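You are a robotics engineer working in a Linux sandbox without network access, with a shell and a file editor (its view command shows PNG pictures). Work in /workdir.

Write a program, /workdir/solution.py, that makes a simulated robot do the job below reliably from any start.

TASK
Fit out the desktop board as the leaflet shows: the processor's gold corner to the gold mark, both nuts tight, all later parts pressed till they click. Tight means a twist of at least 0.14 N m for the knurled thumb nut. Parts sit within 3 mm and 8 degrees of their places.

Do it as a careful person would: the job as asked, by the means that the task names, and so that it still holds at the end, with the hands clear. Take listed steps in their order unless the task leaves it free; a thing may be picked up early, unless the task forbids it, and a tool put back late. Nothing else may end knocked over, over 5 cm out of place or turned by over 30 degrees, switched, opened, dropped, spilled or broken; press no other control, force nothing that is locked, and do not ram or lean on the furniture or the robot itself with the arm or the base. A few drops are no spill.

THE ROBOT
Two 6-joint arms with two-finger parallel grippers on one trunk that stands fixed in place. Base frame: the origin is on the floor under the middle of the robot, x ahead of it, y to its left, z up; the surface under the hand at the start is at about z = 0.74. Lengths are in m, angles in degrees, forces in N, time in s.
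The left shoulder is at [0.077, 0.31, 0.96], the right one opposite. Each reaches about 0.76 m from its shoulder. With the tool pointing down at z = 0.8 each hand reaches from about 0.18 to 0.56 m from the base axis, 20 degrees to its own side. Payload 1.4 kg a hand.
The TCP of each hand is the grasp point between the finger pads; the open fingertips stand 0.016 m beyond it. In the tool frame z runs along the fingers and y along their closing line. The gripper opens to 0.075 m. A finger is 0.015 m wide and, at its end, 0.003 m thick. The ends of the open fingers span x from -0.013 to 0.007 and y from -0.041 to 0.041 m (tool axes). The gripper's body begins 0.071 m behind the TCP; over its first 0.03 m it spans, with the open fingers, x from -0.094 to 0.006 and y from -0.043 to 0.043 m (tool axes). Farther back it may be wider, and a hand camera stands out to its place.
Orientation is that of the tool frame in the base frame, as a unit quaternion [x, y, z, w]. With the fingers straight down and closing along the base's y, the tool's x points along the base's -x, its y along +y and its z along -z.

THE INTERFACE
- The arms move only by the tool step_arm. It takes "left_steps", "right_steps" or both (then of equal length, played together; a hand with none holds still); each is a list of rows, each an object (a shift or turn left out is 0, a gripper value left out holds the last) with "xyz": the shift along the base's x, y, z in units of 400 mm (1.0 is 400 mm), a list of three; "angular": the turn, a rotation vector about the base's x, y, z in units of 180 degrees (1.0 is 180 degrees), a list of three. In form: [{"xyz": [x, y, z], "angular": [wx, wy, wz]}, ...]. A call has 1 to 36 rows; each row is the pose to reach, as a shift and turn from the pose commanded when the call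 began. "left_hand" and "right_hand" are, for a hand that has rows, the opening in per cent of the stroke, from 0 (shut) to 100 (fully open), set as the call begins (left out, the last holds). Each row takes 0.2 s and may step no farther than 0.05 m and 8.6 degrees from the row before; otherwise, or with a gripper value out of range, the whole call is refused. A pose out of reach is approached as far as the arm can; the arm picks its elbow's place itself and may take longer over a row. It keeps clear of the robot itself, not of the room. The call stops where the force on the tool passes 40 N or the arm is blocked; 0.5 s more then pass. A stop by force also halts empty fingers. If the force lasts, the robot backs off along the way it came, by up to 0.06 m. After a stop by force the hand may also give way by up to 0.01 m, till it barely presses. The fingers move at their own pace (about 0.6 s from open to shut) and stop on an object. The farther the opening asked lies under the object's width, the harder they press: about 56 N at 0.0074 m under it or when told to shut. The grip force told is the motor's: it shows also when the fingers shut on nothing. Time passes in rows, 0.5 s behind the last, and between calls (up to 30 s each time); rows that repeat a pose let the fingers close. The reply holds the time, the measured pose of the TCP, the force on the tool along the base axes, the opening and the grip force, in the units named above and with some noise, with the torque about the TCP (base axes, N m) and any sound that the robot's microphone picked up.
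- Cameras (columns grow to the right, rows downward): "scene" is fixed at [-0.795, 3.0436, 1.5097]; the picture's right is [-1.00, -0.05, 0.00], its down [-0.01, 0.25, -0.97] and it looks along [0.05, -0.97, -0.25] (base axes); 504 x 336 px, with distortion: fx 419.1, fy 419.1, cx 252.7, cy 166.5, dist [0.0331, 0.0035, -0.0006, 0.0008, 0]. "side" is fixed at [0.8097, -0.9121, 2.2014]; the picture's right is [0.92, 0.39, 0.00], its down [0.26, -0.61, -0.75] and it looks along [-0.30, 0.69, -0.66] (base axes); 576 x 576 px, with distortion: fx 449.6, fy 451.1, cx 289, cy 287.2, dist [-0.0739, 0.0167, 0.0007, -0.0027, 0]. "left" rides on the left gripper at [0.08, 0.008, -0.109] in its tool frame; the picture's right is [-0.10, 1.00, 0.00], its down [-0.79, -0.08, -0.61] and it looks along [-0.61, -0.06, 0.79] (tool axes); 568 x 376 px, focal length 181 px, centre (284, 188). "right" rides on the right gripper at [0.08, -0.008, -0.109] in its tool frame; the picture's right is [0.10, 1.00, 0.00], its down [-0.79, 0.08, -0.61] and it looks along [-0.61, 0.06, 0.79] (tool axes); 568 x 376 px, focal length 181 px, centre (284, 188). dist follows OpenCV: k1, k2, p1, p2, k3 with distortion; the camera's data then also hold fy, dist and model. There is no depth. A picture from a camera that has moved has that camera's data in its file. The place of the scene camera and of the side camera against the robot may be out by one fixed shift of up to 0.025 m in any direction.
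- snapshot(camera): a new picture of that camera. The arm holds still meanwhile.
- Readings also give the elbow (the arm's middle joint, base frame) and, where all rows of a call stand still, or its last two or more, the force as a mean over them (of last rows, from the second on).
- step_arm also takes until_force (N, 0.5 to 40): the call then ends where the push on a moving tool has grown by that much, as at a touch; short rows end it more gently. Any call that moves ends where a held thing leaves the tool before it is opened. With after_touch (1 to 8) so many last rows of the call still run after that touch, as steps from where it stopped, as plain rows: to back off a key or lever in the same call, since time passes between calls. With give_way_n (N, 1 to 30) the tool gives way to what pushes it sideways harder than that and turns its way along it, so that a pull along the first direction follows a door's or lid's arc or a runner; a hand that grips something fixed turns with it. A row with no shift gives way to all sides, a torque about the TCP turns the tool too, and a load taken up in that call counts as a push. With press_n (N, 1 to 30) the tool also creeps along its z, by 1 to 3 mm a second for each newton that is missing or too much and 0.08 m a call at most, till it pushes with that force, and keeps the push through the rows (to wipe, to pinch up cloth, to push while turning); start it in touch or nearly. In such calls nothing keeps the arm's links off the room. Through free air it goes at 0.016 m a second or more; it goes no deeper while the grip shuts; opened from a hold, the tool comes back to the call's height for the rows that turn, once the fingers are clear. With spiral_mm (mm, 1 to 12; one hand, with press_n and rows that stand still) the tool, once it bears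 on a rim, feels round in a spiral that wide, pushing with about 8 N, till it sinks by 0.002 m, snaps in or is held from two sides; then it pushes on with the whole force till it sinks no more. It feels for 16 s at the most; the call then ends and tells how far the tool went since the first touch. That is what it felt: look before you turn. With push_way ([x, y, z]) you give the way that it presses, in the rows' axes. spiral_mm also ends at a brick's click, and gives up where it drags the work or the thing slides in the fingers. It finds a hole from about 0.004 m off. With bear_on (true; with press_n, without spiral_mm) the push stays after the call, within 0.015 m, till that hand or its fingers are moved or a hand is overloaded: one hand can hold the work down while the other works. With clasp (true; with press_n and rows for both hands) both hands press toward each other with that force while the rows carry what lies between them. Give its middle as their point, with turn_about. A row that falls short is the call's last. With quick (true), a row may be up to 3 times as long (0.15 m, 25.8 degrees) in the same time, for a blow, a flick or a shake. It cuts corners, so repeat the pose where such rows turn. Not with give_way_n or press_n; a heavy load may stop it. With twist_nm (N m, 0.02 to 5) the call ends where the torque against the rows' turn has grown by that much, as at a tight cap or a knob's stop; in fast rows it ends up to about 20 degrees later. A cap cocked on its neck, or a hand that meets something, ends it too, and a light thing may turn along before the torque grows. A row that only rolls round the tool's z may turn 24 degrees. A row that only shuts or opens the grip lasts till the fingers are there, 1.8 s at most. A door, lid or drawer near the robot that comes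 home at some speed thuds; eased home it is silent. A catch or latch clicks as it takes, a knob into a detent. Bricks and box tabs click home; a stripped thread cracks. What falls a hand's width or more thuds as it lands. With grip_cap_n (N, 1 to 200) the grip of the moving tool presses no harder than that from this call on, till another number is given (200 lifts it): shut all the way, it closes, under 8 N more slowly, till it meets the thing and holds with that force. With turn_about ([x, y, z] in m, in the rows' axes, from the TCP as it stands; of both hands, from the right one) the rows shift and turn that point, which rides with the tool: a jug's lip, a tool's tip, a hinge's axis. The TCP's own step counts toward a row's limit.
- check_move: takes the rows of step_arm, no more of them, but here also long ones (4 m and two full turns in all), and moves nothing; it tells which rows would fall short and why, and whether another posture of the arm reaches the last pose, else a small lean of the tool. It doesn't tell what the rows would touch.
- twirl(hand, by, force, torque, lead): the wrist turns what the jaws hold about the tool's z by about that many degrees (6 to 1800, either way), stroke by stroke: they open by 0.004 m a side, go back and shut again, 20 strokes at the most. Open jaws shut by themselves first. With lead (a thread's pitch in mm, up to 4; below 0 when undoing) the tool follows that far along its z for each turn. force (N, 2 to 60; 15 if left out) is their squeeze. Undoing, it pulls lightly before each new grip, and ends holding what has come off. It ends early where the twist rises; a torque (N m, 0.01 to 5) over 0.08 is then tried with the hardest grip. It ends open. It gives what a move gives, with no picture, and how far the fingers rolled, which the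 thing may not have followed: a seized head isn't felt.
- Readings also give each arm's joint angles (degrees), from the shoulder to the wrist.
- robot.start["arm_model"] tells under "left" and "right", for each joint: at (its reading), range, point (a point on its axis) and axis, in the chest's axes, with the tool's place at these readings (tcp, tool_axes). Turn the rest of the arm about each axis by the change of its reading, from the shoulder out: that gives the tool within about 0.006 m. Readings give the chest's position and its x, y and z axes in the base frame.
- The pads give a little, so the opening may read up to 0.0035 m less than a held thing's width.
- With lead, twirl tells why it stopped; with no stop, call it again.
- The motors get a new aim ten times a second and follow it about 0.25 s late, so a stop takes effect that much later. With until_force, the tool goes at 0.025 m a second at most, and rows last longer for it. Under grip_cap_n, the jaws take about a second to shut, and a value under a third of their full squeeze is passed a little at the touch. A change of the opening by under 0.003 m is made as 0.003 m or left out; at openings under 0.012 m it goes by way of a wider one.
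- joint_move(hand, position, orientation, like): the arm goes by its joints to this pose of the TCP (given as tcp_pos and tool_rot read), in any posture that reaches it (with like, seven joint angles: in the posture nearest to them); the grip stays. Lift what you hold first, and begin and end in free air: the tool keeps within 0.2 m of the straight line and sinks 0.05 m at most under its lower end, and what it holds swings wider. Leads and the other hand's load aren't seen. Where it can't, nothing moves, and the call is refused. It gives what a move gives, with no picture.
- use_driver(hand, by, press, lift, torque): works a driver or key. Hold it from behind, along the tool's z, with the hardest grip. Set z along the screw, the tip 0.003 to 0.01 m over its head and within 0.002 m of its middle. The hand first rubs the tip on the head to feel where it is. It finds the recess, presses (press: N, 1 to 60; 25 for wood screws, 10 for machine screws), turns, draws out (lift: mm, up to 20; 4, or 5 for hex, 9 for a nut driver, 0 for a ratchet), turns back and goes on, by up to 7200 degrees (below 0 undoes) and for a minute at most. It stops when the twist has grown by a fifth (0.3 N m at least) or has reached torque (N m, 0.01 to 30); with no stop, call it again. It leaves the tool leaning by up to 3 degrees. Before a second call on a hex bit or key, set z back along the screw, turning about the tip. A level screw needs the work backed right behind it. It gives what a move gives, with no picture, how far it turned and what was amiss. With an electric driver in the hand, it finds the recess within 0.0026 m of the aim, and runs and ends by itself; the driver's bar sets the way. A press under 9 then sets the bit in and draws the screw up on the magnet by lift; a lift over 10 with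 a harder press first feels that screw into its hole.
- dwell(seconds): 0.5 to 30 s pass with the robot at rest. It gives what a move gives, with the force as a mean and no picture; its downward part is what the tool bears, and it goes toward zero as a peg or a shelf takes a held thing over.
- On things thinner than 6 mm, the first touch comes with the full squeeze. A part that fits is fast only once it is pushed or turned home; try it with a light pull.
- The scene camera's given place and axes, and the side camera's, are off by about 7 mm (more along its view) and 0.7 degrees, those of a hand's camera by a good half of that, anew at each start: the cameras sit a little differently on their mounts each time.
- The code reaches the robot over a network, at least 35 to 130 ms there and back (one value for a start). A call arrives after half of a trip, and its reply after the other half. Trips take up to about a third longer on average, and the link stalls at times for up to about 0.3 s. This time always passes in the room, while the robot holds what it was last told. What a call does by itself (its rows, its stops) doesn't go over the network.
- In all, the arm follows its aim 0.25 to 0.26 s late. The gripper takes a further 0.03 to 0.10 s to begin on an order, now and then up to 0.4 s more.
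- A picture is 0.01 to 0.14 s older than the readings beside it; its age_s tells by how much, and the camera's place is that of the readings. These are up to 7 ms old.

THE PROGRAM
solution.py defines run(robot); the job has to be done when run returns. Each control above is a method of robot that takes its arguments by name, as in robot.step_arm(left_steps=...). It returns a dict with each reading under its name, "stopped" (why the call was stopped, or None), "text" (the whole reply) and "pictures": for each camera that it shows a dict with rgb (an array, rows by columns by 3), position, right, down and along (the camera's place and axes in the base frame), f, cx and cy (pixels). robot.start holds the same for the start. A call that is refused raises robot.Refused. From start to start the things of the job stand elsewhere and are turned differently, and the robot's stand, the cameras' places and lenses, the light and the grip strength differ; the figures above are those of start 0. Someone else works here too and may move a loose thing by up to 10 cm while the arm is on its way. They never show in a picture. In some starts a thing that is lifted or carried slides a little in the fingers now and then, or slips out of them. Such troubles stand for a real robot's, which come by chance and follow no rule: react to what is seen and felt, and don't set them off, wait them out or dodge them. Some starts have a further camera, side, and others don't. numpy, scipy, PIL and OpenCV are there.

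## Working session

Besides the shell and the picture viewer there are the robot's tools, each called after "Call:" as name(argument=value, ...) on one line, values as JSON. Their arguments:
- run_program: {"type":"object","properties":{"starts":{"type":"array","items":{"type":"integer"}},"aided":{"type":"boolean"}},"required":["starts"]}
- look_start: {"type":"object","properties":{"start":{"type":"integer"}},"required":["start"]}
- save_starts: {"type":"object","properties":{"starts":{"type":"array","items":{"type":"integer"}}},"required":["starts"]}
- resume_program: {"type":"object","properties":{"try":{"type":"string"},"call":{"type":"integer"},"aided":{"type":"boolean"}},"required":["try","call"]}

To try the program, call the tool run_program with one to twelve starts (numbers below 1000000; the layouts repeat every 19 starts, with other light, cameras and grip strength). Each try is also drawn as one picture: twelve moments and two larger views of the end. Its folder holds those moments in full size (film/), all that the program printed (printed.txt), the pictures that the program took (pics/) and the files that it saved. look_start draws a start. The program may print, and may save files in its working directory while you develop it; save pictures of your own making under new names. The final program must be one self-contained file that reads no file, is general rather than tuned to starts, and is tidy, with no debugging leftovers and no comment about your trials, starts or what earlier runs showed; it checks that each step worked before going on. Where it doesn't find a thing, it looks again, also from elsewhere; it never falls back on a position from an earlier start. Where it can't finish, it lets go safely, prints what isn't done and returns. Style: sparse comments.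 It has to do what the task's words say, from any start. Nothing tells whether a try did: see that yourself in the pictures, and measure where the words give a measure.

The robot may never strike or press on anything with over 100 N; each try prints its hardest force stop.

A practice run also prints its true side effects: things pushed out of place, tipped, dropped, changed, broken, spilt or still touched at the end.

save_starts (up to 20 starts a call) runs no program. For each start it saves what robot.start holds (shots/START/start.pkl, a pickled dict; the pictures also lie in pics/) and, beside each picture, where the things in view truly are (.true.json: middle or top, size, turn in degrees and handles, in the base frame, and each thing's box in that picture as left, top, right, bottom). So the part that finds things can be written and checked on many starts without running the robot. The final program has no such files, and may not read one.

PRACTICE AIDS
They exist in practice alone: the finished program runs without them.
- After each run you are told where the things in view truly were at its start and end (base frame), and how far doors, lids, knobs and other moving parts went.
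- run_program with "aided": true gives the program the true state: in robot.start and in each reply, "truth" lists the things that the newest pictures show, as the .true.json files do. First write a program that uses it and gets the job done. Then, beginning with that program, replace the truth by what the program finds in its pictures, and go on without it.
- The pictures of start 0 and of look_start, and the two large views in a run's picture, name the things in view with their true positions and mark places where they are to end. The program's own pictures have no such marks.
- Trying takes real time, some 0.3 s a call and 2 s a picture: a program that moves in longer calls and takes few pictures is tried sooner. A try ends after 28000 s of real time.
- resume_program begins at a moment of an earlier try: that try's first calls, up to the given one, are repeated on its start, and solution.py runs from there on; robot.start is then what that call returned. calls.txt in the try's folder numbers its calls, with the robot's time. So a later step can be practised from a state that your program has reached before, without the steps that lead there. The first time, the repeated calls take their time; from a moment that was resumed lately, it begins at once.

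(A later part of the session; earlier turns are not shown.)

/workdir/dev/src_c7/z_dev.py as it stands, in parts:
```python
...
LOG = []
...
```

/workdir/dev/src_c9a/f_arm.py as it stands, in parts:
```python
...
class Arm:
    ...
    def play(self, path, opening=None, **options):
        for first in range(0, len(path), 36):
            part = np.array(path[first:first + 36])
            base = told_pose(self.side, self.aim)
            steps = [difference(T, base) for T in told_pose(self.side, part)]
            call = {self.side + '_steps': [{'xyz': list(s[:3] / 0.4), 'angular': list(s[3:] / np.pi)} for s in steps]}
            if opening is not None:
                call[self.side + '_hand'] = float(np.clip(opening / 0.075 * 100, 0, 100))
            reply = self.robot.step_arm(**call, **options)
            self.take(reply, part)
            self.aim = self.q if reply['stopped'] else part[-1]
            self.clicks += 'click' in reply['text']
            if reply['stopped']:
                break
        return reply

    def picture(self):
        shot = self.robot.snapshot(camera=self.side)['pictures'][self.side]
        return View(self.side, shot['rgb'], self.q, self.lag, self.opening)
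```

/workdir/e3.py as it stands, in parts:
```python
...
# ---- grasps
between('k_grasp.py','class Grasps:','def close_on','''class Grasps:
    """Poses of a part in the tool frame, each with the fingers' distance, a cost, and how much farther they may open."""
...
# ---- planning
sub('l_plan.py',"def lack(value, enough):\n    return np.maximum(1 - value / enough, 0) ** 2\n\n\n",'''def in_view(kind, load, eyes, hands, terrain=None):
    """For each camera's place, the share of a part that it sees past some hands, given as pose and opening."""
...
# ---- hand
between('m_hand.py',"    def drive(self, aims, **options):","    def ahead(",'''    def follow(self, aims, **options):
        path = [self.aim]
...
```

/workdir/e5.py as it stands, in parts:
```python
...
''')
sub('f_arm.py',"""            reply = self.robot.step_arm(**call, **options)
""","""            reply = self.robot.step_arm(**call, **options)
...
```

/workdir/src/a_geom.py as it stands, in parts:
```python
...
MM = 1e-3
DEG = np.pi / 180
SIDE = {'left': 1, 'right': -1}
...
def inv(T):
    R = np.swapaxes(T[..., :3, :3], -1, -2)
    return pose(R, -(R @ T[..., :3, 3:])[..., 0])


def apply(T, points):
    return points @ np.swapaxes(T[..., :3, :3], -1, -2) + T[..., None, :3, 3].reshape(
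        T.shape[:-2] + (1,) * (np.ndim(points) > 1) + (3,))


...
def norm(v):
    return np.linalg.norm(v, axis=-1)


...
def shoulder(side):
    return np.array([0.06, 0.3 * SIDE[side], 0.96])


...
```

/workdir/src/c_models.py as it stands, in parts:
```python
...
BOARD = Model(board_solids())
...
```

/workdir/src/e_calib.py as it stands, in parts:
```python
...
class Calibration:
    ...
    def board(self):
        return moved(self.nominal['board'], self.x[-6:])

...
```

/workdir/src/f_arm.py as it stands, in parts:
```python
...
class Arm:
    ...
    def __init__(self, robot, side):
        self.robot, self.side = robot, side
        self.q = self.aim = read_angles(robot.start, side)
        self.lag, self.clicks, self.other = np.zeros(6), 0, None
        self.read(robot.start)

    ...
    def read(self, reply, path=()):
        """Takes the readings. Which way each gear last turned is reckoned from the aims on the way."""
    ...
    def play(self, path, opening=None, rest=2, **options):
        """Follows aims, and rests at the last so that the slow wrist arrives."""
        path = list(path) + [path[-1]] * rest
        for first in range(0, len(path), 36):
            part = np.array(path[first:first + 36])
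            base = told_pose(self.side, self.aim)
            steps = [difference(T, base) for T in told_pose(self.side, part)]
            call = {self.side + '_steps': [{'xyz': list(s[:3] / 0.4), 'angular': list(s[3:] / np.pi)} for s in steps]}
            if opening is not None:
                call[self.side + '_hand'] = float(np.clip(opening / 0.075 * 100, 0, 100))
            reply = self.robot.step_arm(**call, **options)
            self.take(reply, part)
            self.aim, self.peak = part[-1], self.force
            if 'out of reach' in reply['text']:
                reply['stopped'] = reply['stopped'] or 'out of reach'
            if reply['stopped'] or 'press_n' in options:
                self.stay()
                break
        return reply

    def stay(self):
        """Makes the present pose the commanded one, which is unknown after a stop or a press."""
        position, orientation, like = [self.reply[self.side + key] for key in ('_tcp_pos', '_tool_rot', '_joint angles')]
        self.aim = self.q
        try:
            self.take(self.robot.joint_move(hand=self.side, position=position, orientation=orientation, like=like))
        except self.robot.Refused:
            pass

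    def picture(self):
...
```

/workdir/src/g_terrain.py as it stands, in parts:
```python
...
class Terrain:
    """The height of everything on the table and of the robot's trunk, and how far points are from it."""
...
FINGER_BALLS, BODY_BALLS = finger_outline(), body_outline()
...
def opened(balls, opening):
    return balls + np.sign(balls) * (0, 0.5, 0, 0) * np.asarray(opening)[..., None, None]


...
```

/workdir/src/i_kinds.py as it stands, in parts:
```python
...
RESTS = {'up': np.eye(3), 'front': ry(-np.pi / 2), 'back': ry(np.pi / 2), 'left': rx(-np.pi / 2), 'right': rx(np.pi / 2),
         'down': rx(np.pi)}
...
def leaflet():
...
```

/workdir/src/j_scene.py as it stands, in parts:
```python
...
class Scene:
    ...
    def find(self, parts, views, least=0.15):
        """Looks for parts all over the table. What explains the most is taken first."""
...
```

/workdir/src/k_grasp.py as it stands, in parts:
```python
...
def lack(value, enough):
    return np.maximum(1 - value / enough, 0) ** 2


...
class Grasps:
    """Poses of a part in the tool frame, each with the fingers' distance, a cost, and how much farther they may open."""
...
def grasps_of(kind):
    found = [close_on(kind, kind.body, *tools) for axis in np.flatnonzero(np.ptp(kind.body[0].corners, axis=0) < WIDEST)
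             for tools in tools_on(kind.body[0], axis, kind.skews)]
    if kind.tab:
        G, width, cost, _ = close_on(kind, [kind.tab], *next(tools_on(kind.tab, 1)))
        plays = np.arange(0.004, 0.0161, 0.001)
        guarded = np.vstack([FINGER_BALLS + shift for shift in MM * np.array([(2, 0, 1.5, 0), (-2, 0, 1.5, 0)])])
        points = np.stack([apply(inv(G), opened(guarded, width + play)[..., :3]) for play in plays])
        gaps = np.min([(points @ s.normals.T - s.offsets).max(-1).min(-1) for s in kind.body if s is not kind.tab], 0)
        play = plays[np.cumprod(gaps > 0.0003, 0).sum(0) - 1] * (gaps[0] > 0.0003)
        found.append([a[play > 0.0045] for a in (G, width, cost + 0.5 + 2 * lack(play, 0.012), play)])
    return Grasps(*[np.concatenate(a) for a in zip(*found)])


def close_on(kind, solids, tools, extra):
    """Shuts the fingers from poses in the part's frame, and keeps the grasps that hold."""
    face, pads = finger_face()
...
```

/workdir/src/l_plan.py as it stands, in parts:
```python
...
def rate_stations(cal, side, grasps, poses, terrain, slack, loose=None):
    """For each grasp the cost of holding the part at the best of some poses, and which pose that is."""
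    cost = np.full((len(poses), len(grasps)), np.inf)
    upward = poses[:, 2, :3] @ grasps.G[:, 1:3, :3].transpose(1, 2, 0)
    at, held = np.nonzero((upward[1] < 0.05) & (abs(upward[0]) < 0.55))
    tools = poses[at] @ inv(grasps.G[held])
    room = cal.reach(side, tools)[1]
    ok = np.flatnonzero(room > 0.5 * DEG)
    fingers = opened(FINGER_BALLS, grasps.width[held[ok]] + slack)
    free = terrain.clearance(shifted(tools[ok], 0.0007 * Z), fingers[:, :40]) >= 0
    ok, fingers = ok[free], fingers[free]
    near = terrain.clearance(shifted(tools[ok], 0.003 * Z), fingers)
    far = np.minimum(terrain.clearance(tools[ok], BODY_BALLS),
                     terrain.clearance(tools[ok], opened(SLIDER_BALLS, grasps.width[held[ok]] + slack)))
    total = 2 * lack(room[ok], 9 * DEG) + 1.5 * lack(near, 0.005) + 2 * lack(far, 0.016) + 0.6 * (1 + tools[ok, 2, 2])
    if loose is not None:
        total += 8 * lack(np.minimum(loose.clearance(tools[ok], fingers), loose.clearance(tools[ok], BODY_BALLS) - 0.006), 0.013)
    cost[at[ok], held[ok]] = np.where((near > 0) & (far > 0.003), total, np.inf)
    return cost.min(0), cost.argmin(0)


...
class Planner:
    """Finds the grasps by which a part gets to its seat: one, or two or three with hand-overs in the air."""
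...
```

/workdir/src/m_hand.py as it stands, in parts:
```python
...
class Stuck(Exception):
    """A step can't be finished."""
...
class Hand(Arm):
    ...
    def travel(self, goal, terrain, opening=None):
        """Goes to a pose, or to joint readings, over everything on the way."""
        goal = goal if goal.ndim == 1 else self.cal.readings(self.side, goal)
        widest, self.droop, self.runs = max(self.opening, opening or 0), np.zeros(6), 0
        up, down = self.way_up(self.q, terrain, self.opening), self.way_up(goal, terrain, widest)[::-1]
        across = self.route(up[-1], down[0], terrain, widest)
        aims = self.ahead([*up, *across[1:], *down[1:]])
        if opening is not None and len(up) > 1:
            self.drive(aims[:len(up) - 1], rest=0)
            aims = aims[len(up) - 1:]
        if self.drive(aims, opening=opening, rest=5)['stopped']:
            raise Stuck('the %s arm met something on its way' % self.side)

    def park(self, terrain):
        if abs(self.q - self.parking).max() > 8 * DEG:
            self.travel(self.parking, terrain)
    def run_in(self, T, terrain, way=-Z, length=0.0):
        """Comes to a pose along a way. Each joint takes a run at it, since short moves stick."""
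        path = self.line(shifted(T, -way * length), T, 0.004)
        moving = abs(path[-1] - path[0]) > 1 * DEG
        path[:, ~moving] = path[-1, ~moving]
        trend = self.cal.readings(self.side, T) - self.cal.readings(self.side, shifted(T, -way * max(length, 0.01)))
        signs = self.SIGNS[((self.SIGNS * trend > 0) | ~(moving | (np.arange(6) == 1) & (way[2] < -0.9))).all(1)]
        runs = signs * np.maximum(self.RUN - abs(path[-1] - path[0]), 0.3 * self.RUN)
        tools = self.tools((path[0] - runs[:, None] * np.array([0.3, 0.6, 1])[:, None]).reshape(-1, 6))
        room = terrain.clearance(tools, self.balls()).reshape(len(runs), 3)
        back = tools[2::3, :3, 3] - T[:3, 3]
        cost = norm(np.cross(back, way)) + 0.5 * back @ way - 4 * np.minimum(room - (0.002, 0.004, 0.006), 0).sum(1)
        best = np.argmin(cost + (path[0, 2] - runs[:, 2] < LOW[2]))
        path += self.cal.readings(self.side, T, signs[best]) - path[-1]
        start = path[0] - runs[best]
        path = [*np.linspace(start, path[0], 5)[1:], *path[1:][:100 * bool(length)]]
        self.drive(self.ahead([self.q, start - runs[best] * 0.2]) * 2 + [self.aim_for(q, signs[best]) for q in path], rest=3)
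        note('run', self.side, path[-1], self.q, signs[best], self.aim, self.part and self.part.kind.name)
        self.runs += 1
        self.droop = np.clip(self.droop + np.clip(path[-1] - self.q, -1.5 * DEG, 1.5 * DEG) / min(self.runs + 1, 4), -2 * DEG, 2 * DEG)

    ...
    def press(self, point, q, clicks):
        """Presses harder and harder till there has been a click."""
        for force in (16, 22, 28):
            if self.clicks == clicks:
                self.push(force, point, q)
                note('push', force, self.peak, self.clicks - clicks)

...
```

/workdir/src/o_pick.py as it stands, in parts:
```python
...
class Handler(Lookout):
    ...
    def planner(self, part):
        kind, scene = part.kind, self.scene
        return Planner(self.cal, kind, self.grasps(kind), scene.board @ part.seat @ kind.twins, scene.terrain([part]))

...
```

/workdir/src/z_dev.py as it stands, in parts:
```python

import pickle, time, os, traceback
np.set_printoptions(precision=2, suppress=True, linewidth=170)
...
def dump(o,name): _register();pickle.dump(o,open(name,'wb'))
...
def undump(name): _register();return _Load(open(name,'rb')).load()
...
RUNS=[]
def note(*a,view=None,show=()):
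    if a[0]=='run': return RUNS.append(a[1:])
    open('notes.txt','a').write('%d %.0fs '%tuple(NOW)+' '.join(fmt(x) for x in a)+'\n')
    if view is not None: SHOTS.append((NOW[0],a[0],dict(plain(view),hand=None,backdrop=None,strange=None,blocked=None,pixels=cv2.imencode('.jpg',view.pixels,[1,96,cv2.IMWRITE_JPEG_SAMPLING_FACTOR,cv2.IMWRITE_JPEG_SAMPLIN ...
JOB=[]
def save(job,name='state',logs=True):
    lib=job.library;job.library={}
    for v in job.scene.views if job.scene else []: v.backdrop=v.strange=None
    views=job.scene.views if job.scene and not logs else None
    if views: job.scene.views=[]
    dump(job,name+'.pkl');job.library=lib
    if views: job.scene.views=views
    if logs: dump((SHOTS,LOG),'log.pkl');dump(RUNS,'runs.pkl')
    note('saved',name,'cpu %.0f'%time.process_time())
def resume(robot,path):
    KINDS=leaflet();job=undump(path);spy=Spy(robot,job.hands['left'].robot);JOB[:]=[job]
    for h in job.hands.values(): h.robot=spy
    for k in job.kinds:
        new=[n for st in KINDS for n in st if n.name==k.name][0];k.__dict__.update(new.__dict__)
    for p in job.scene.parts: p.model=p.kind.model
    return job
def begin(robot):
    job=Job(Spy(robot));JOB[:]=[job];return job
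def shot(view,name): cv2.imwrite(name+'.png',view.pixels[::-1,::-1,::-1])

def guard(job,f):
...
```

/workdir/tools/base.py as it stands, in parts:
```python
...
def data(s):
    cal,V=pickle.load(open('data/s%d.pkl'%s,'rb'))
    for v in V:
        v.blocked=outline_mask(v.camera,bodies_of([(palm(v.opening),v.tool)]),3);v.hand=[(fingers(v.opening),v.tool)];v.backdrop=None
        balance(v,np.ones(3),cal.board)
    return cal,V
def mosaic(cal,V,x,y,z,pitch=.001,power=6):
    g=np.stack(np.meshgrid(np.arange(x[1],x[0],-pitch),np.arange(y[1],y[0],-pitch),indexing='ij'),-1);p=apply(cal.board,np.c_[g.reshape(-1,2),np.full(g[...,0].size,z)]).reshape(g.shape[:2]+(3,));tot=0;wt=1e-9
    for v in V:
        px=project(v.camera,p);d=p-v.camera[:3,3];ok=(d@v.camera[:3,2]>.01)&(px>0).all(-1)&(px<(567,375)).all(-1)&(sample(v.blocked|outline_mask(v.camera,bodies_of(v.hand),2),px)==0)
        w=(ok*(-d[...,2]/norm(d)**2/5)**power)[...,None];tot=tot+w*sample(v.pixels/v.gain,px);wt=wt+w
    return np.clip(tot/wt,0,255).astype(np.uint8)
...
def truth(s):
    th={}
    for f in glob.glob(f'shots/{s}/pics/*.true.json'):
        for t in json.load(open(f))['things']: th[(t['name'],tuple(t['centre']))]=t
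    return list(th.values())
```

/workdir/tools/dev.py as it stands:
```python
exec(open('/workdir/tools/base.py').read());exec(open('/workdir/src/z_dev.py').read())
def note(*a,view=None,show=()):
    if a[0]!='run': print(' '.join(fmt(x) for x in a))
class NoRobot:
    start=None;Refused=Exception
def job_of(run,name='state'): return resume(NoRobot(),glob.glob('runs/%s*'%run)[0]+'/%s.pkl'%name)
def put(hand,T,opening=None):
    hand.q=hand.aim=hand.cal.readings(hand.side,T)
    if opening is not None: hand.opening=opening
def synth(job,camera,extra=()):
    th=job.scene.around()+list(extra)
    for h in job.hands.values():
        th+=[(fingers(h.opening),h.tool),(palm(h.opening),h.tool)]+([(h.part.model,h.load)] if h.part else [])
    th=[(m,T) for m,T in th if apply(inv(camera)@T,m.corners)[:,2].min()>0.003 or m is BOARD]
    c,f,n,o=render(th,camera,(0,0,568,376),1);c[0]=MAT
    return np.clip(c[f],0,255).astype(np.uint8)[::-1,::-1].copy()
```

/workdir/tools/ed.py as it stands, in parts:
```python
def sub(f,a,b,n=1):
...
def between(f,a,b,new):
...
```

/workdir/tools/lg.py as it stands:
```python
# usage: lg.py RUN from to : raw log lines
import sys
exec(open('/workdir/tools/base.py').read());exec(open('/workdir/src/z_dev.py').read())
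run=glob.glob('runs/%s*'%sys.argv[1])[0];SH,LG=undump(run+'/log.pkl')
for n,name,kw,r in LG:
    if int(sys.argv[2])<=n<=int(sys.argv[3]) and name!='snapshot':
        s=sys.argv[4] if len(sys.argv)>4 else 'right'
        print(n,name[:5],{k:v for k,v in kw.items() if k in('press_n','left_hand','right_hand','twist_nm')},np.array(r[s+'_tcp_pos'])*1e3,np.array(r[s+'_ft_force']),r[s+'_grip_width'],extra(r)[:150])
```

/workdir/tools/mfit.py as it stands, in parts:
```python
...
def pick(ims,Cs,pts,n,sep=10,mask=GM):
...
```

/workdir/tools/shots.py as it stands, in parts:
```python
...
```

```bash
cd /workdir && rm -rf runs/037_start{39,43,47,48}/after_{cooler,socket_frame}.pkl runs/037_start38/after_{thumb_nut,fan,socket_frame}.pkl && python3 - <<'E'
exec(open('/workdir/tools/ed.py').read())
sub('f_arm.py',"""            if reply['stopped'] or 'press_n' in options:
                self.stay()
                break
""","""            if reply['stopped']:
                self.other.stay()
            if reply['stopped'] or 'press_n' in options:
                self.stay()
                break
""")
sub('f_arm.py',"which is unknown after a stop or a press.","which is unknown after a press or a stop of either arm.")
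sub('f_arm.py',"""        self.aim = self.q
        try:""","""        self.aim, self.adrift = self.q, False
        try:""")
sub('f_arm.py',"""        except self.robot.Refused:
            pass""","""        except self.robot.Refused:
            note('REFUSED stay')
            self.adrift = True""")
sub('f_arm.py',"self.lag, self.clicks, self.other = np.zeros(6), 0, None","self.lag, self.clicks, self.other, self.adrift = np.zeros(6), 0, None, False")
sub('m_hand.py',"""            raise Stuck('the %s arm met something on its way' % self.side)
""","""            raise Stuck('the %s arm met something on its way' % self.side)
        if self.adrift:
            self.stay()
""")
sub('m_hand.py',"""        self.runs += 1
""","""        self.runs, self.adrift = self.runs + 1, self.adrift or abs(self.droop).max() > 1.9 * DEG
""")
between('k_grasp.py',"        plays = np.arange(0.004","        found.append([a[play","""        guarded = np.vstack([FINGER_BALLS + shift for shift in MM * np.array([(2, 0, 1.5, 0), (-2, 0, 1.5, 0)])])
        play, free = np.zeros(len(G)), np.arange(len(G))
        for slack in np.arange(0.004, 0.0161, 0.001):
            points = np.float32(apply(inv(G[free]), opened(guarded, kind.tab.corners[:, 1].std() * 2 + slack)[:, :3]))
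            for solid in kind.body:
                if solid is not kind.tab:
                    beside = (points @ np.float32(solid.normals.T) > np.float32(solid.offsets + 0.0003)).any(-1).all(-1)
                    points, free = points[beside], free[beside]
            play[free] = slack
""")
sub('k_grasp.py',"kind.tab.corners[:, 1].std() * 2 + slack","width.min() + slack")
sub('l_plan.py',"1.5 * lack(near, 0.005)","2 * lack(near, 0.0065)")
E
cat > /tmp/t.py <<'E'
exec(open('/workdir/tools/dev.py').read())
import tracemalloc
for k in [k for st in leaflet() for k in st][-2:]:
    tracemalloc.start();t=time.time();g=grasps_of(k);print(k.name,len(g),(g.width<.0015).sum(),round(time.time()-t,1),tracemalloc.get_traced_memory()[1]>>20,'MB');tracemalloc.stop()
E
python3 /tmp/t.py; sed -n 1,42p src/g_terrain.py; sed -n 20,50p tools/base.py; sed -n 82,110p src/a_geom.py; grep -n "def reach" -A14 src/e_calib.py
```

```text
network card 6725 478 1.8 94 MB
video card 6807 1183 1.7 153 MB


# ---------------------------------------------------------------- room for the hands

class Terrain:
    """The height of everything on the table and of the robot's trunk, and how far points are from it."""

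    CORNER, PITCH, SHAPE = np.array([0.08, -0.8]), 0.0015, (620, 1040)
    RADII = np.array([0, 1.5, 3, 4.5, 7.5, 12, 18, 24, 33, 45]) * MM

    def __init__(self, things, level=TABLE_Z):
        height = np.full(self.SHAPE, level, np.float32)
        bodies = [apply(T, s.corners) for model, T in things for s in model.solids if s.hard] + [s.corners for s in TRUNK]
        for corners in sorted(bodies, key=lambda c: c[:, 2].max()):
            if corners[:, 2].max() > level:
                outline = cv2.convexHull(np.round((corners[:, 1::-1] - self.CORNER[::-1]) / self.PITCH * 16).astype(np.int32))
                cv2.fillConvexPoly(height, outline, float(corners[:, 2].max()), shift=4)
        levels = [height]
        for step in np.round(np.diff(self.RADII) / self.PITCH).astype(int):
            levels.append(cv2.dilate(levels[-1], cv2.getStructuringElement(cv2.MORPH_ELLIPSE, (2 * step + 1,) * 2)))
        self.levels = np.stack(levels, -1)
        self.reach = np.r_[0, (self.RADII[1:] + self.RADII[:-1]) / 2].astype(np.float32)

    def height(self, points, level=0):
        cells = np.clip(np.round((points[..., :2] - self.CORNER) / self.PITCH).astype(int), 0, np.subtract(self.SHAPE, 1))
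        return self.levels[cells[..., 0], cells[..., 1], level]

    def distance(self, points):
        """Negative within things."""
        above = points[..., 2:].astype(np.float32) - self.height(points, slice(None))
        beside = np.hypot(self.reach, np.maximum(above, 0)).min(-1)
        return np.where(above[..., 0] < 0, above[..., 0], np.minimum(beside, self.RADII[-1]))

    def clearance(self, poses, balls):
        """The least distance of balls, given as x, y, z and radius, at each of the poses."""
        return (self.distance(apply(poses, balls[..., :3])) - balls[..., 3]).min(-1)

    def headroom(self, poses, balls):
        """As clearance, but allowing for things that lie on the table unknown."""
        points = apply(poses, balls[..., :3])
        return (np.minimum(self.distance(points), points[..., 2] - TABLE_Z - 0.025) - balls[..., 3]).min(-1)

    cal,V=pickle.load(open('data/s%d.pkl'%s,'rb'))
    for v in V:
        v.blocked=outline_mask(v.camera,bodies_of([(palm(v.opening),v.tool)]),3);v.hand=[(fingers(v.opening),v.tool)];v.backdrop=None
        balance(v,np.ones(3),cal.board)
    return cal,V
def mosaic(cal,V,x,y,z,pitch=.001,power=6):
    g=np.stack(np.meshgrid(np.arange(x[1],x[0],-pitch),np.arange(y[1],y[0],-pitch),indexing='ij'),-1);p=apply(cal.board,np.c_[g.reshape(-1,2),np.full(g[...,0].size,z)]).reshape(g.shape[:2]+(3,));tot=0;wt=1e-9
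    for v in V:
        px=project(v.camera,p);d=p-v.camera[:3,3];ok=(d@v.camera[:3,2]>.01)&(px>0).all(-1)&(px<(567,375)).all(-1)&(sample(v.blocked|outline_mask(v.camera,bodies_of(v.hand),2),px)==0)
        w=(ok*(-d[...,2]/norm(d)**2/5)**power)[...,None];tot=tot+w*sample(v.pixels/v.gain,px);wt=wt+w
    return np.clip(tot/wt,0,255).astype(np.uint8)
import json
def truth(s):
    th={}
    for f in glob.glob(f'shots/{s}/pics/*.true.json'):
        for t in json.load(open(f))['things']: th[(t['name'],tuple(t['centre']))]=t
    return list(th.values())
def spread(shift, angle):
    """A diagonal pose covariance from standard deviations in mm and degrees."""
    return np.diag(np.r_[np.ones(3) * shift * MM, np.ones(3) * angle * DEG] ** 2)


# ---------------------------------------------------------------- arm kinematics

TOOL = np.array([[0., 0, 1], [0, 1, 0], [-1, 0, 0]])
AXES = (2, 1, 1, 1, 2, 0)
LINKS = np.array([(0.02, 0, 0), (0, 0, 0.264), (0.245, 0, 0.06), (0.074, 0, 0), (0, 0, 0), (0.1663, 0, -0.044)])
LOW = np.array([-140, -88, -60, -88, -88, -118]) * DEG
HIGH = np.array([140, 118, 66, 88, 88, 118]) * DEG
RAKE = ry(-0.95 * DEG)


def shoulder(side):
    return np.array([0.06, 0.3 * SIDE[side], 0.96])


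def chain(side, q):
    """Tool pose, joint origins and joint axes, for one set of joint angles or an array of them."""
    p, R, origins, axes = shoulder(side) + 0 * q[..., :3], RAKE, [], []
    for j in range(6):
        R = R @ turn(AXES[j], q[..., j])
        origins.append(p)
        axes.append(R[..., AXES[j]])
        p = p + R @ LINKS[j]
    return pose(R @ TOOL, p), np.stack(origins, -2), np.stack(axes, -2)

70:    def reach(self, side, T):
71-        """Roughly the readings at which the tool has these poses, and the room to their limits."""
72-        error = self.error(side, DEG * np.array([0, 45, -20, 40, 0, 0]))
73-        q, room = ik(side, shifted(T, -self.base(side)), error)
74-        return q - error, room
75-
76-    def readings(self, side, T, lag=np.zeros(6)):
77-        true = q = ik(side, shifted(T, -self.base(side)))[0]
78-        for _ in range(3):
79-            q = true - self.error(side, q, lag)
80-        return q
81-
82-    def camera_model(self, side, q, terms):
83-        """Cameras, and how the board's apparent pose depends on the unknowns and on the joints."""
84-        joints, base, mount = self.columns(side)
```

```bash
cd /workdir && python3 - <<'E'
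exec(open('/workdir/tools/ed.py').read())
between('z_dev.py',"def save(job","def resume(","""def save(job,name='state',logs=True):
    lib=job.library;job.library={};sc=job.scene
    if sc:
        for v in sc.views: v.backdrop=v.strange=None
        keep=sc.views,sc.floor;sc.floor=None
        if name!='after_survey': sc.views=[]
    dump(job,name+'.pkl');job.library=lib
    if sc: sc.views,sc.floor=keep
    if SHOTS or LOG: dump((SHOTS,LOG,RUNS),'log_%05d.pkl'%NOW[0]);SHOTS.clear();LOG.clear();RUNS.clear()
    note('saved',name,'cpu %.0f'%time.process_time(),'rss %d'%(resource.getrusage(0).ru_maxrss>>10))
def logs(run,a=0,b=99999):
    import glob
    out=[[],[],[]];first=0
    for f in sorted(glob.glob(glob.glob('/workdir/runs/%s*'%run)[0]+'/log_*.pkl')):
        last=int(f[-9:-4])
        if last>=a and first<=b:
            for o,x in zip(out,undump(f)): o+=x
        first=last
    return out
""")
sub('z_dev.py',"import pickle, time, os, traceback","import pickle, time, os, traceback, resource")
sub('z_dev.py',"    for p in job.scene.parts: p.model=p.kind.model\n","    for p in job.scene.parts: p.model=p.kind.model\n    job.scene.floor=Terrain([(BOARD,job.scene.board)]+job.scene.pads)\n    for h in job.hands.values(): h.__dict__.setdefault('adrift',False)\n")
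sub('z_dev.py',"if a[0]=='run': return RUNS.append(a[1:])","if a[0]=='run': return RUNS.append(a[1:]+(NOW[0],))")
sub('z_dev.py',"[1,96,cv2","[1,94,cv2")
E
grep -n "log.pkl" tools/*.py | cut -c1-170; cat > tools/off.py <<'E'
exec(open('/workdir/tools/dev.py').read())
def layout(s):
    f='data/job%d.pkl'%s
    if not os.path.exists(f):
        job=job_of('037_start39','after_processor');cal,V=data(s);job.cal=cal
        job.steps=leaflet();job.kinds=[k for st in job.steps for k in st]
        for h in job.hands.values(): h.cal=cal;h.q=h.aim=h.parking;h.part=None
        job.scene=Scene(cal.board,job.kinds,V);job.scene.find([p for p in job.scene.parts if p.state=='loose'],V)
        job.scene.floor=None;job.scene.views=[];job.library={};dump(job,f)
    return resume(NoRobot(),f)
class Done(Exception): pass
GR={}
def grasps_cached(kind):
    if kind.name not in GR: GR[kind.name]=grasps_of(kind)
    g=GR[kind.name];return Grasps(g.G,g.width,g.cost.copy(),g.play)
E
cat > t86.py <<'E'
exec(open('/workdir/tools/off.py').read())
def note(*a,**k): pass
names=sys.argv[2].split(',') if len(sys.argv)>2 else None
for s in eval(sys.argv[1]):
    job=layout(s);job.grasps=grasps_cached;out=[]
    for part in job.scene.parts:
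        if not names or part.kind.name.startswith(tuple(names)):
            pl=job.planner(part);e=min(x.min() for x in pl.ends.values());res=[]
            b=Planner.best
            def best(s_,st):
                r=b(s_,st);res.append(r);raise Done
            Planner.best=best
            try: part.T is None or job.pick(part,pl)
            except Done: pass
            Planner.best=b
            out.append('%s %.0f/%s'%(part.kind.name[:4],e,'?' if not res else '%.0f'%res[0].cost+'h'*(res[0].taker is not None)))
        part.T=job.scene.board@part.seat;part.state='seated'
    print(s,(job.scene.board[:2,3]*1e3).round().astype(int),' '.join(out),flush=True)
E
(python3 t86.py "range(0,10)" > /tmp/a.txt 2>&1 &  python3 t86.py "range(10,19)" > /tmp/b.txt 2>&1; wait); cat /tmp/a.txt /tmp/b.txt | cut -c1-290
```

```text
tools/bench.py:11:        SH,LG=undump(run+'/log.pkl');d={}
tools/ds.py:4:    L=pickle.load(open(RUNS[s]+'/state.pkl','rb'));V,_=pickle.load(open(RUNS[s]+'/log.pkl','rb'));out=[]
tools/lg.py:4:run=glob.glob('runs/%s*'%sys.argv[1])[0];SH,LG=undump(run+'/log.pkl')
tools/shots.py:4:run=glob.glob('runs/%s*'%sys.argv[1])[0];SH,LG=undump(run+'/log.pkl');K={k.name:k for s in leaflet() for k in s}
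tools/t64.py:2:SH,LG=undump('runs/032_start4/log.pkl');job=job_of('032','after_survey')
0 [561  25] proc 2/2 sock 2/2 cool 0/0 thum 0/inf thum 0/1 fan 0/1 squa 1/23h long 0/6h long 0/4h cloc 1/2 stic 6/16h driv 1/1 memo 0/0 memo 1/1 secu 1/13h buzz 1/8h star 1/13h wire 2/9h netw 1/6h vide 2/8h
1 [562 -75] proc 1/2 sock 1/1 cool 0/1 thum 0/0 thum 0/inf fan 0/inf squa 1/10h long 0/2 long 0/5h cloc 4/6 stic inf/inf driv 2/2 memo 0/0 memo 1/1 secu 3/20h buzz 2/inf star 2/inf wire 1/5h netw 1/6h vide 2/9h
2 [511 -26] proc 2/2 sock 1/1 cool 0/1 thum 0/1 thum 0/6h fan 0/? squa 1/2 long 0/4h long 0/4h cloc 1/1 stic 5/5 driv 1/1 memo 0/0 memo 0/0 secu 1/7h buzz 1/8h star 1/9h wire 0/5h netw 0/5h vide 2/8h
3 [513 -74] proc 1/1 sock 1/1 cool 0/0 thum 0/7 thum 0/0 fan 0/1 squa 1/10 long 0/4h long 0/7h cloc 1/1 stic 5/5 driv 1/1 memo 0/0 memo 0/0 secu 2/8h buzz 1/inf star 1/8h wire 0/5h netw 1/6h vide 2/8h
4 [512 -24] proc 1/2 sock 1/1 cool 0/0 thum 0/0 thum 0/? fan 0/1 squa 1/1 long 0/5h long 0/4h cloc 1/1 stic 5/5 driv 1/1 memo 0/0 memo 0/0 secu 1/13h buzz 1/8h star 1/6h wire 1/5h netw 1/6h vide 2/8h
5 [562 -74] proc 1/2 sock 1/1 cool 0/1 thum 0/6h thum 0/1 fan 0/1 squa 1/2 long 0/4h long 0/6h cloc 2/6 stic 7/7 driv 1/2 memo 0/0 memo 1/1 secu 3/13h buzz 2/9h star 1/8h wire 1/5h netw 1/6h vide 2/9h
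6 [511 -75] proc 2/2 sock 1/1 cool 0/0 thum 0/0 thum 0/inf fan 0/0 squa 1/inf long 0/2 long 0/5h cloc 1/1 stic 5/5 driv 1/1 memo 0/0 memo 0/0 secu 2/12h buzz 1/10h star 1/8h wire 0/6h netw 0/6h vide 2/8h
7 [ 511 -125] proc 1/1 sock 1/1 cool 0/0 thum 0/0 thum 0/12h fan 0/inf squa 1/2 long 0/4h long 0/5h cloc 1/3 stic 5/5 driv 1/1 memo 0/0 memo 0/1 secu 1/11h buzz 1/8h star 1/6h wire 0/5h netw 0/5h vide 2/3
8 [512 -26] proc 2/2 sock 1/1 cool 0/0 thum 0/1 thum 0/1 fan 0/1 squa 1/1 long 0/2 long 0/4h cloc 1/1 stic 5/5 driv 1/1 memo 0/0 memo 0/0 secu 2/inf buzz 1/3 star 1/7h wire 0/5h netw 0/6h vide 2/8h
9 [512 -76] proc 1/2 sock 1/1 cool 0/0 thum 0/0 thum 0/5h fan 0/inf squa 1/1 long 0/6h long 0/5h cloc 1/2 stic 5/5 driv 1/1 memo 0/0 memo 1/1 secu 2/12h buzz 1/12h star 1/7h wire 0/6h netw 0/5h vide 2/8h
10 [512 -74] proc 1/2 sock 1/1 cool 0/0 thum 0/0 thum 0/inf fan 0/1 squa 1/6 long 0/4h long 0/3 cloc 1/1 stic 5/5 driv 1/1 memo 0/0 memo 0/0 secu 2/9h buzz 1/inf star 1/8h wire 0/5h netw 0/13h vide 2/8h
11 [612 -23] proc 2/2 sock 1/2 cool 0/1 thum 1/1 thum 0/inf fan 1/inf squa 2/3 long 0/4h long 0/inf cloc 5/24h stic inf/inf driv inf/inf memo 0/0 memo 1/1 secu 6/inf buzz 3/inf star 3/13h wire inf/inf netw 1/7h vide 2/13h
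12 [512 -25] proc 2/2 sock 1/1 cool 0/0 thum 0/0 thum 0/1 fan 0/0 squa 1/1 long 0/4h long 0/4h cloc 1/1 stic 5/5 driv 1/1 memo 0/0 memo 0/0 secu 1/9h buzz 1/8h star 1/19h wire 0/6h netw 0/8h vide 2/8h
13 [562 -75] proc 2/2 sock 1/1 cool 0/0 thum 0/0 thum 0/1 fan 0/inf squa 1/3 long 0/6h long 0/5h cloc 1/6 stic 5/5 driv 1/1 memo 0/0 memo 1/1 secu 4/inf buzz 2/inf star 2/9h wire 1/10h netw 1/6h vide 2/9h
14 [511 -74] proc 1/1 sock 1/1 cool 0/0 thum 0/0 thum 0/1 fan 0/1 squa 0/4 long 0/? long 0/? cloc 1/1 stic 5/5 driv 1/1 memo 0/0 memo 0/0 secu 1/7h buzz 1/3 star 1/6h wire 0/5h netw 0/6h vide 2/8h
15 [561 -75] proc 1/2 sock 1/1 cool 0/1 thum 0/inf thum 0/1 fan 0/1 squa 1/2 long 0/4 long 0/inf cloc 2/6 stic 6/6 driv 1/1 memo 0/0 memo 1/1 secu 3/inf buzz 2/11h star 2/8h wire 1/5h netw 1/6h vide 2/9h
16 [561  25] proc 2/2 sock 2/2 cool 0/1 thum 0/1 thum 0/0 fan 1/2 squa 1/1 long 0/1 long 0/5h cloc 1/3 stic inf/inf driv 1/1 memo 0/0 memo 1/1 secu 2/8h buzz 1/3 star 1/inf wire 3/7h netw 1/7h vide 2/9h
17 [ 562 -125] proc 1/2 sock 1/1 cool 0/0 thum 0/0 thum 0/17h fan 0/1 squa 1/2 long 0/5h long 0/inf cloc 1/8 stic 5/5 driv 1/1 memo 0/0 memo 1/1 secu 3/9h buzz 2/9h star 1/inf wire 0/5h netw 1/6h vide 2/8h
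18 [562 -77] proc 1/2 sock 1/1 cool 0/inf thum 0/inf thum 0/inf fan 0/1 squa 1/11h long 0/4h long 0/inf cloc 4/7 stic 6/6 driv 1/1 memo 0/0 memo 1/1 secu 5/inf buzz 2/inf star 3/14h wire 1/7h netw 1/6h vide 2/9h
```

```bash
cd /workdir && sed -i "s#SH,LG=undump(run+'/log.pkl')#SH,LG,RU=logs(os.path.basename(run))#" tools/lg.py tools/shots.py && cat > /tmp/t.py <<'E'
exec(open('/workdir/tools/off.py').read())
for s in range(19):
    job=layout(s);out=[]
    T={t['name']:t for t in truth(s)};cs=np.array([t['centre'] for t in truth(s)])
    for p in job.scene.parts:
        if p.state!='loose': continue
        if p.T is None: out.append(p.kind.name[:4]+'?');continue
        d=min(norm((p.middle-shoulder(sd))[:2]) for sd in SIDE);near=norm(cs-p.middle).min()<.012
        rest=min(RESTS,key=lambda r:-RESTS[r][2]@p.T[2,:3])
        if p.kind.name[:4] in('secu','buzz','star') or not near or d>.65: out.append('%s(%d,%d,%d)%s%s d%d %.1f'%(p.kind.name[:4],*p.middle*1e3,rest[0],'' if near else '*',d*1e3,p.trust))
    print(s,' | '.join(out))
E
python3 /tmp/t.py
```

```text
0 thum(734,-17,752)u d731 0.4 | squa(711,305,747)u d651 0.3 | long(701,-183,747)f d651 0.8 | secu(355,237,749)f* d302 0.7 | buzz(438,-392,745)f* d390 0.4 | star(560,255,751)f* d502 0.7
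1 thum(748,-170,749)f* d700 0.4 | fan(744,-361,747)u d687 0.5 | secu(430,126,748)f* d408 0.7 | buzz(714,-262,745)f* d655 0.4 | star(701,90,746)f* d674 0.7
2 thum(627,-149,754)f* d586 0.4 | fan? | long(617,-406,747)f* d567 0.4 | secu(316,130,744)f* d307 0.8 | buzz(312,-62,745)f* d347 0.5 | star(324,250,751)f* d268 0.8
3 thum(678,-125,752)u* d643 0.6 | squa(649,302,747)u* d589 0.6 | long(682,-168,747)f* d636 0.9 | secu(295,109,744)f d303 0.6 | buzz(732,-489,745)f* d698 0.7 | star(327,179,750)f* d293 0.8
4 thum? | secu(509,184,748)f* d464 0.7 | buzz(432,-182,745)f d390 0.7 | star(329,-28,746)f* d382 0.8 | wire(339,34,744)f* d386 0.9
5 thum(302,-265,749)f* d244 0.3 | long(737,-440,747)f d691 0.6 | secu(397,-97,744)f* d393 0.7 | buzz(515,-240,745)f d458 0.6 | star(415,-169,746)f* d378 0.9
6 thum(728,-171,749)f* d681 0.5 | squa(746,-4,747)u* d747 0.4 | secu(468,108,748)f* d451 0.7 | buzz(666,-228,745)f* d610 0.5 | star(289,318,746)f* d230 0.7 | wire(395,98,744)f* d391 0.8
7 thum(695,-414,749)f* d645 0.2 | fan(732,-416,747)u d682 0.5 | secu(294,113,744)f* d299 0.7 | buzz(286,-270,745)f d228 0.8 | star(369,126,749)f* d355 0.7
8 secu(728,313,744)f* d668 0.2 | buzz(256,119,745)f* d266 0.7 | star(351,-172,746)f* d317 0.9
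9 fan(800,-340,747)u* d742 0.4 | secu(419,318,744)f* d359 0.7 | buzz(495,314,745)f* d436 0.5 | star(334,193,750)f* d294 0.7
10 thum(711,-144,752)u* d669 0.6 | squa(722,-175,747)u* d674 0.5 | secu(542,271,748)f* d482 0.8 | buzz(714,-115,745)f* d679 0.6 | star(420,72,746)f* d426 0.8
11 thum(769,-133,749)f* d729 0.7 | fan(789,-339,747)u d730 0.4 | long(769,-180,747)f* d719 0.8 | secu(709,126,744)f* d672 0.6 | buzz(774,-104,745)f* d741 0.8 | star(430,208,750)f* d382 0.8
12 secu(321,204,748)f* d278 0.7 | buzz(347,-25,745)f* d397 0.4 | star(700,-262,746)f* d641 0.3
13 thum(726,-346,752)u* d668 0.4 | fan(756,106,747)u* d722 0.3 | long(603,-378,747)f* d549 0.6 | secu(702,87,744)f* d676 0.6 | buzz(709,-293,745)f* d650 0.3 | star(346,70,746)f* d367 0.8 | wire(534,70,744)f* d526 0.9
14 thum(509,324,757)u* d450 0.9 | fan(656,-488,747)u* d625 0.5 | long? | long? | secu(297,-35,744)f* d355 0.7 | buzz(441,-239,745)f* d386 0.6 | star(341,46,746)f* d378 0.8 | wire(515,281,749)f* d455 0.6
15 thum(705,-76,752)u d683 0.4 | long(789,229,747)f d733 0.5 | secu(710,183,744)f* d660 0.5 | buzz(481,-244,745)f* d425 0.5 | star(381,-170,746)f* d346 0.9
16 thum(704,-78,752)u d681 0.6 | fan(723,-345,747)u d664 0.6 | secu(360,-13,744)f* d415 0.8 | buzz(366,-121,745)f* d354 0.6 | star(698,248,746)f* d640 0.5
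17 thum(676,-515,749)f* d652 0.4 | fan(735,-415,747)u d684 0.5 | long(685,-532,747)f d666 0.8 | long(704,-56,747)f d689 0.7 | secu(326,-35,744)f* d375 0.6 | buzz(397,-51,745)f d419 0.7 | star(674,65,750)f* d658 0.7
18 cool(771,-467,756)u d730 0.7 | thum(724,-44,752)u* d711 0.7 | thum(727,-73,752)u* d704 0.7 | long(738,-129,747)f* d699 0.6 | secu(486,68,744)f* d485 0.8 | buzz(733,-179,745)f* d684 0.7 | star(386,70,746)f* d398 0.9
```

```bash
cd /workdir && cat > /tmp/t.py <<'E'
exec(open('/workdir/tools/off.py').read())
ims=[]
for s in(18,11,10):
    cal,V=data(s);m=gam(mosaic(cal,V,(-.3,.36),(-.52,.5),-.008,.0013),.8).copy();ims.append(m)
cv2.imwrite('v/a.png',np.vstack([np.hstack(ims[:2]),np.hstack([ims[2],cv2.resize(gam(V[4].pixels[::-1,::-1],.8),ims[2].shape[1::-1])])])[...,::-1])
E
python3 /tmp/t.py
```

```text
(no output)
```

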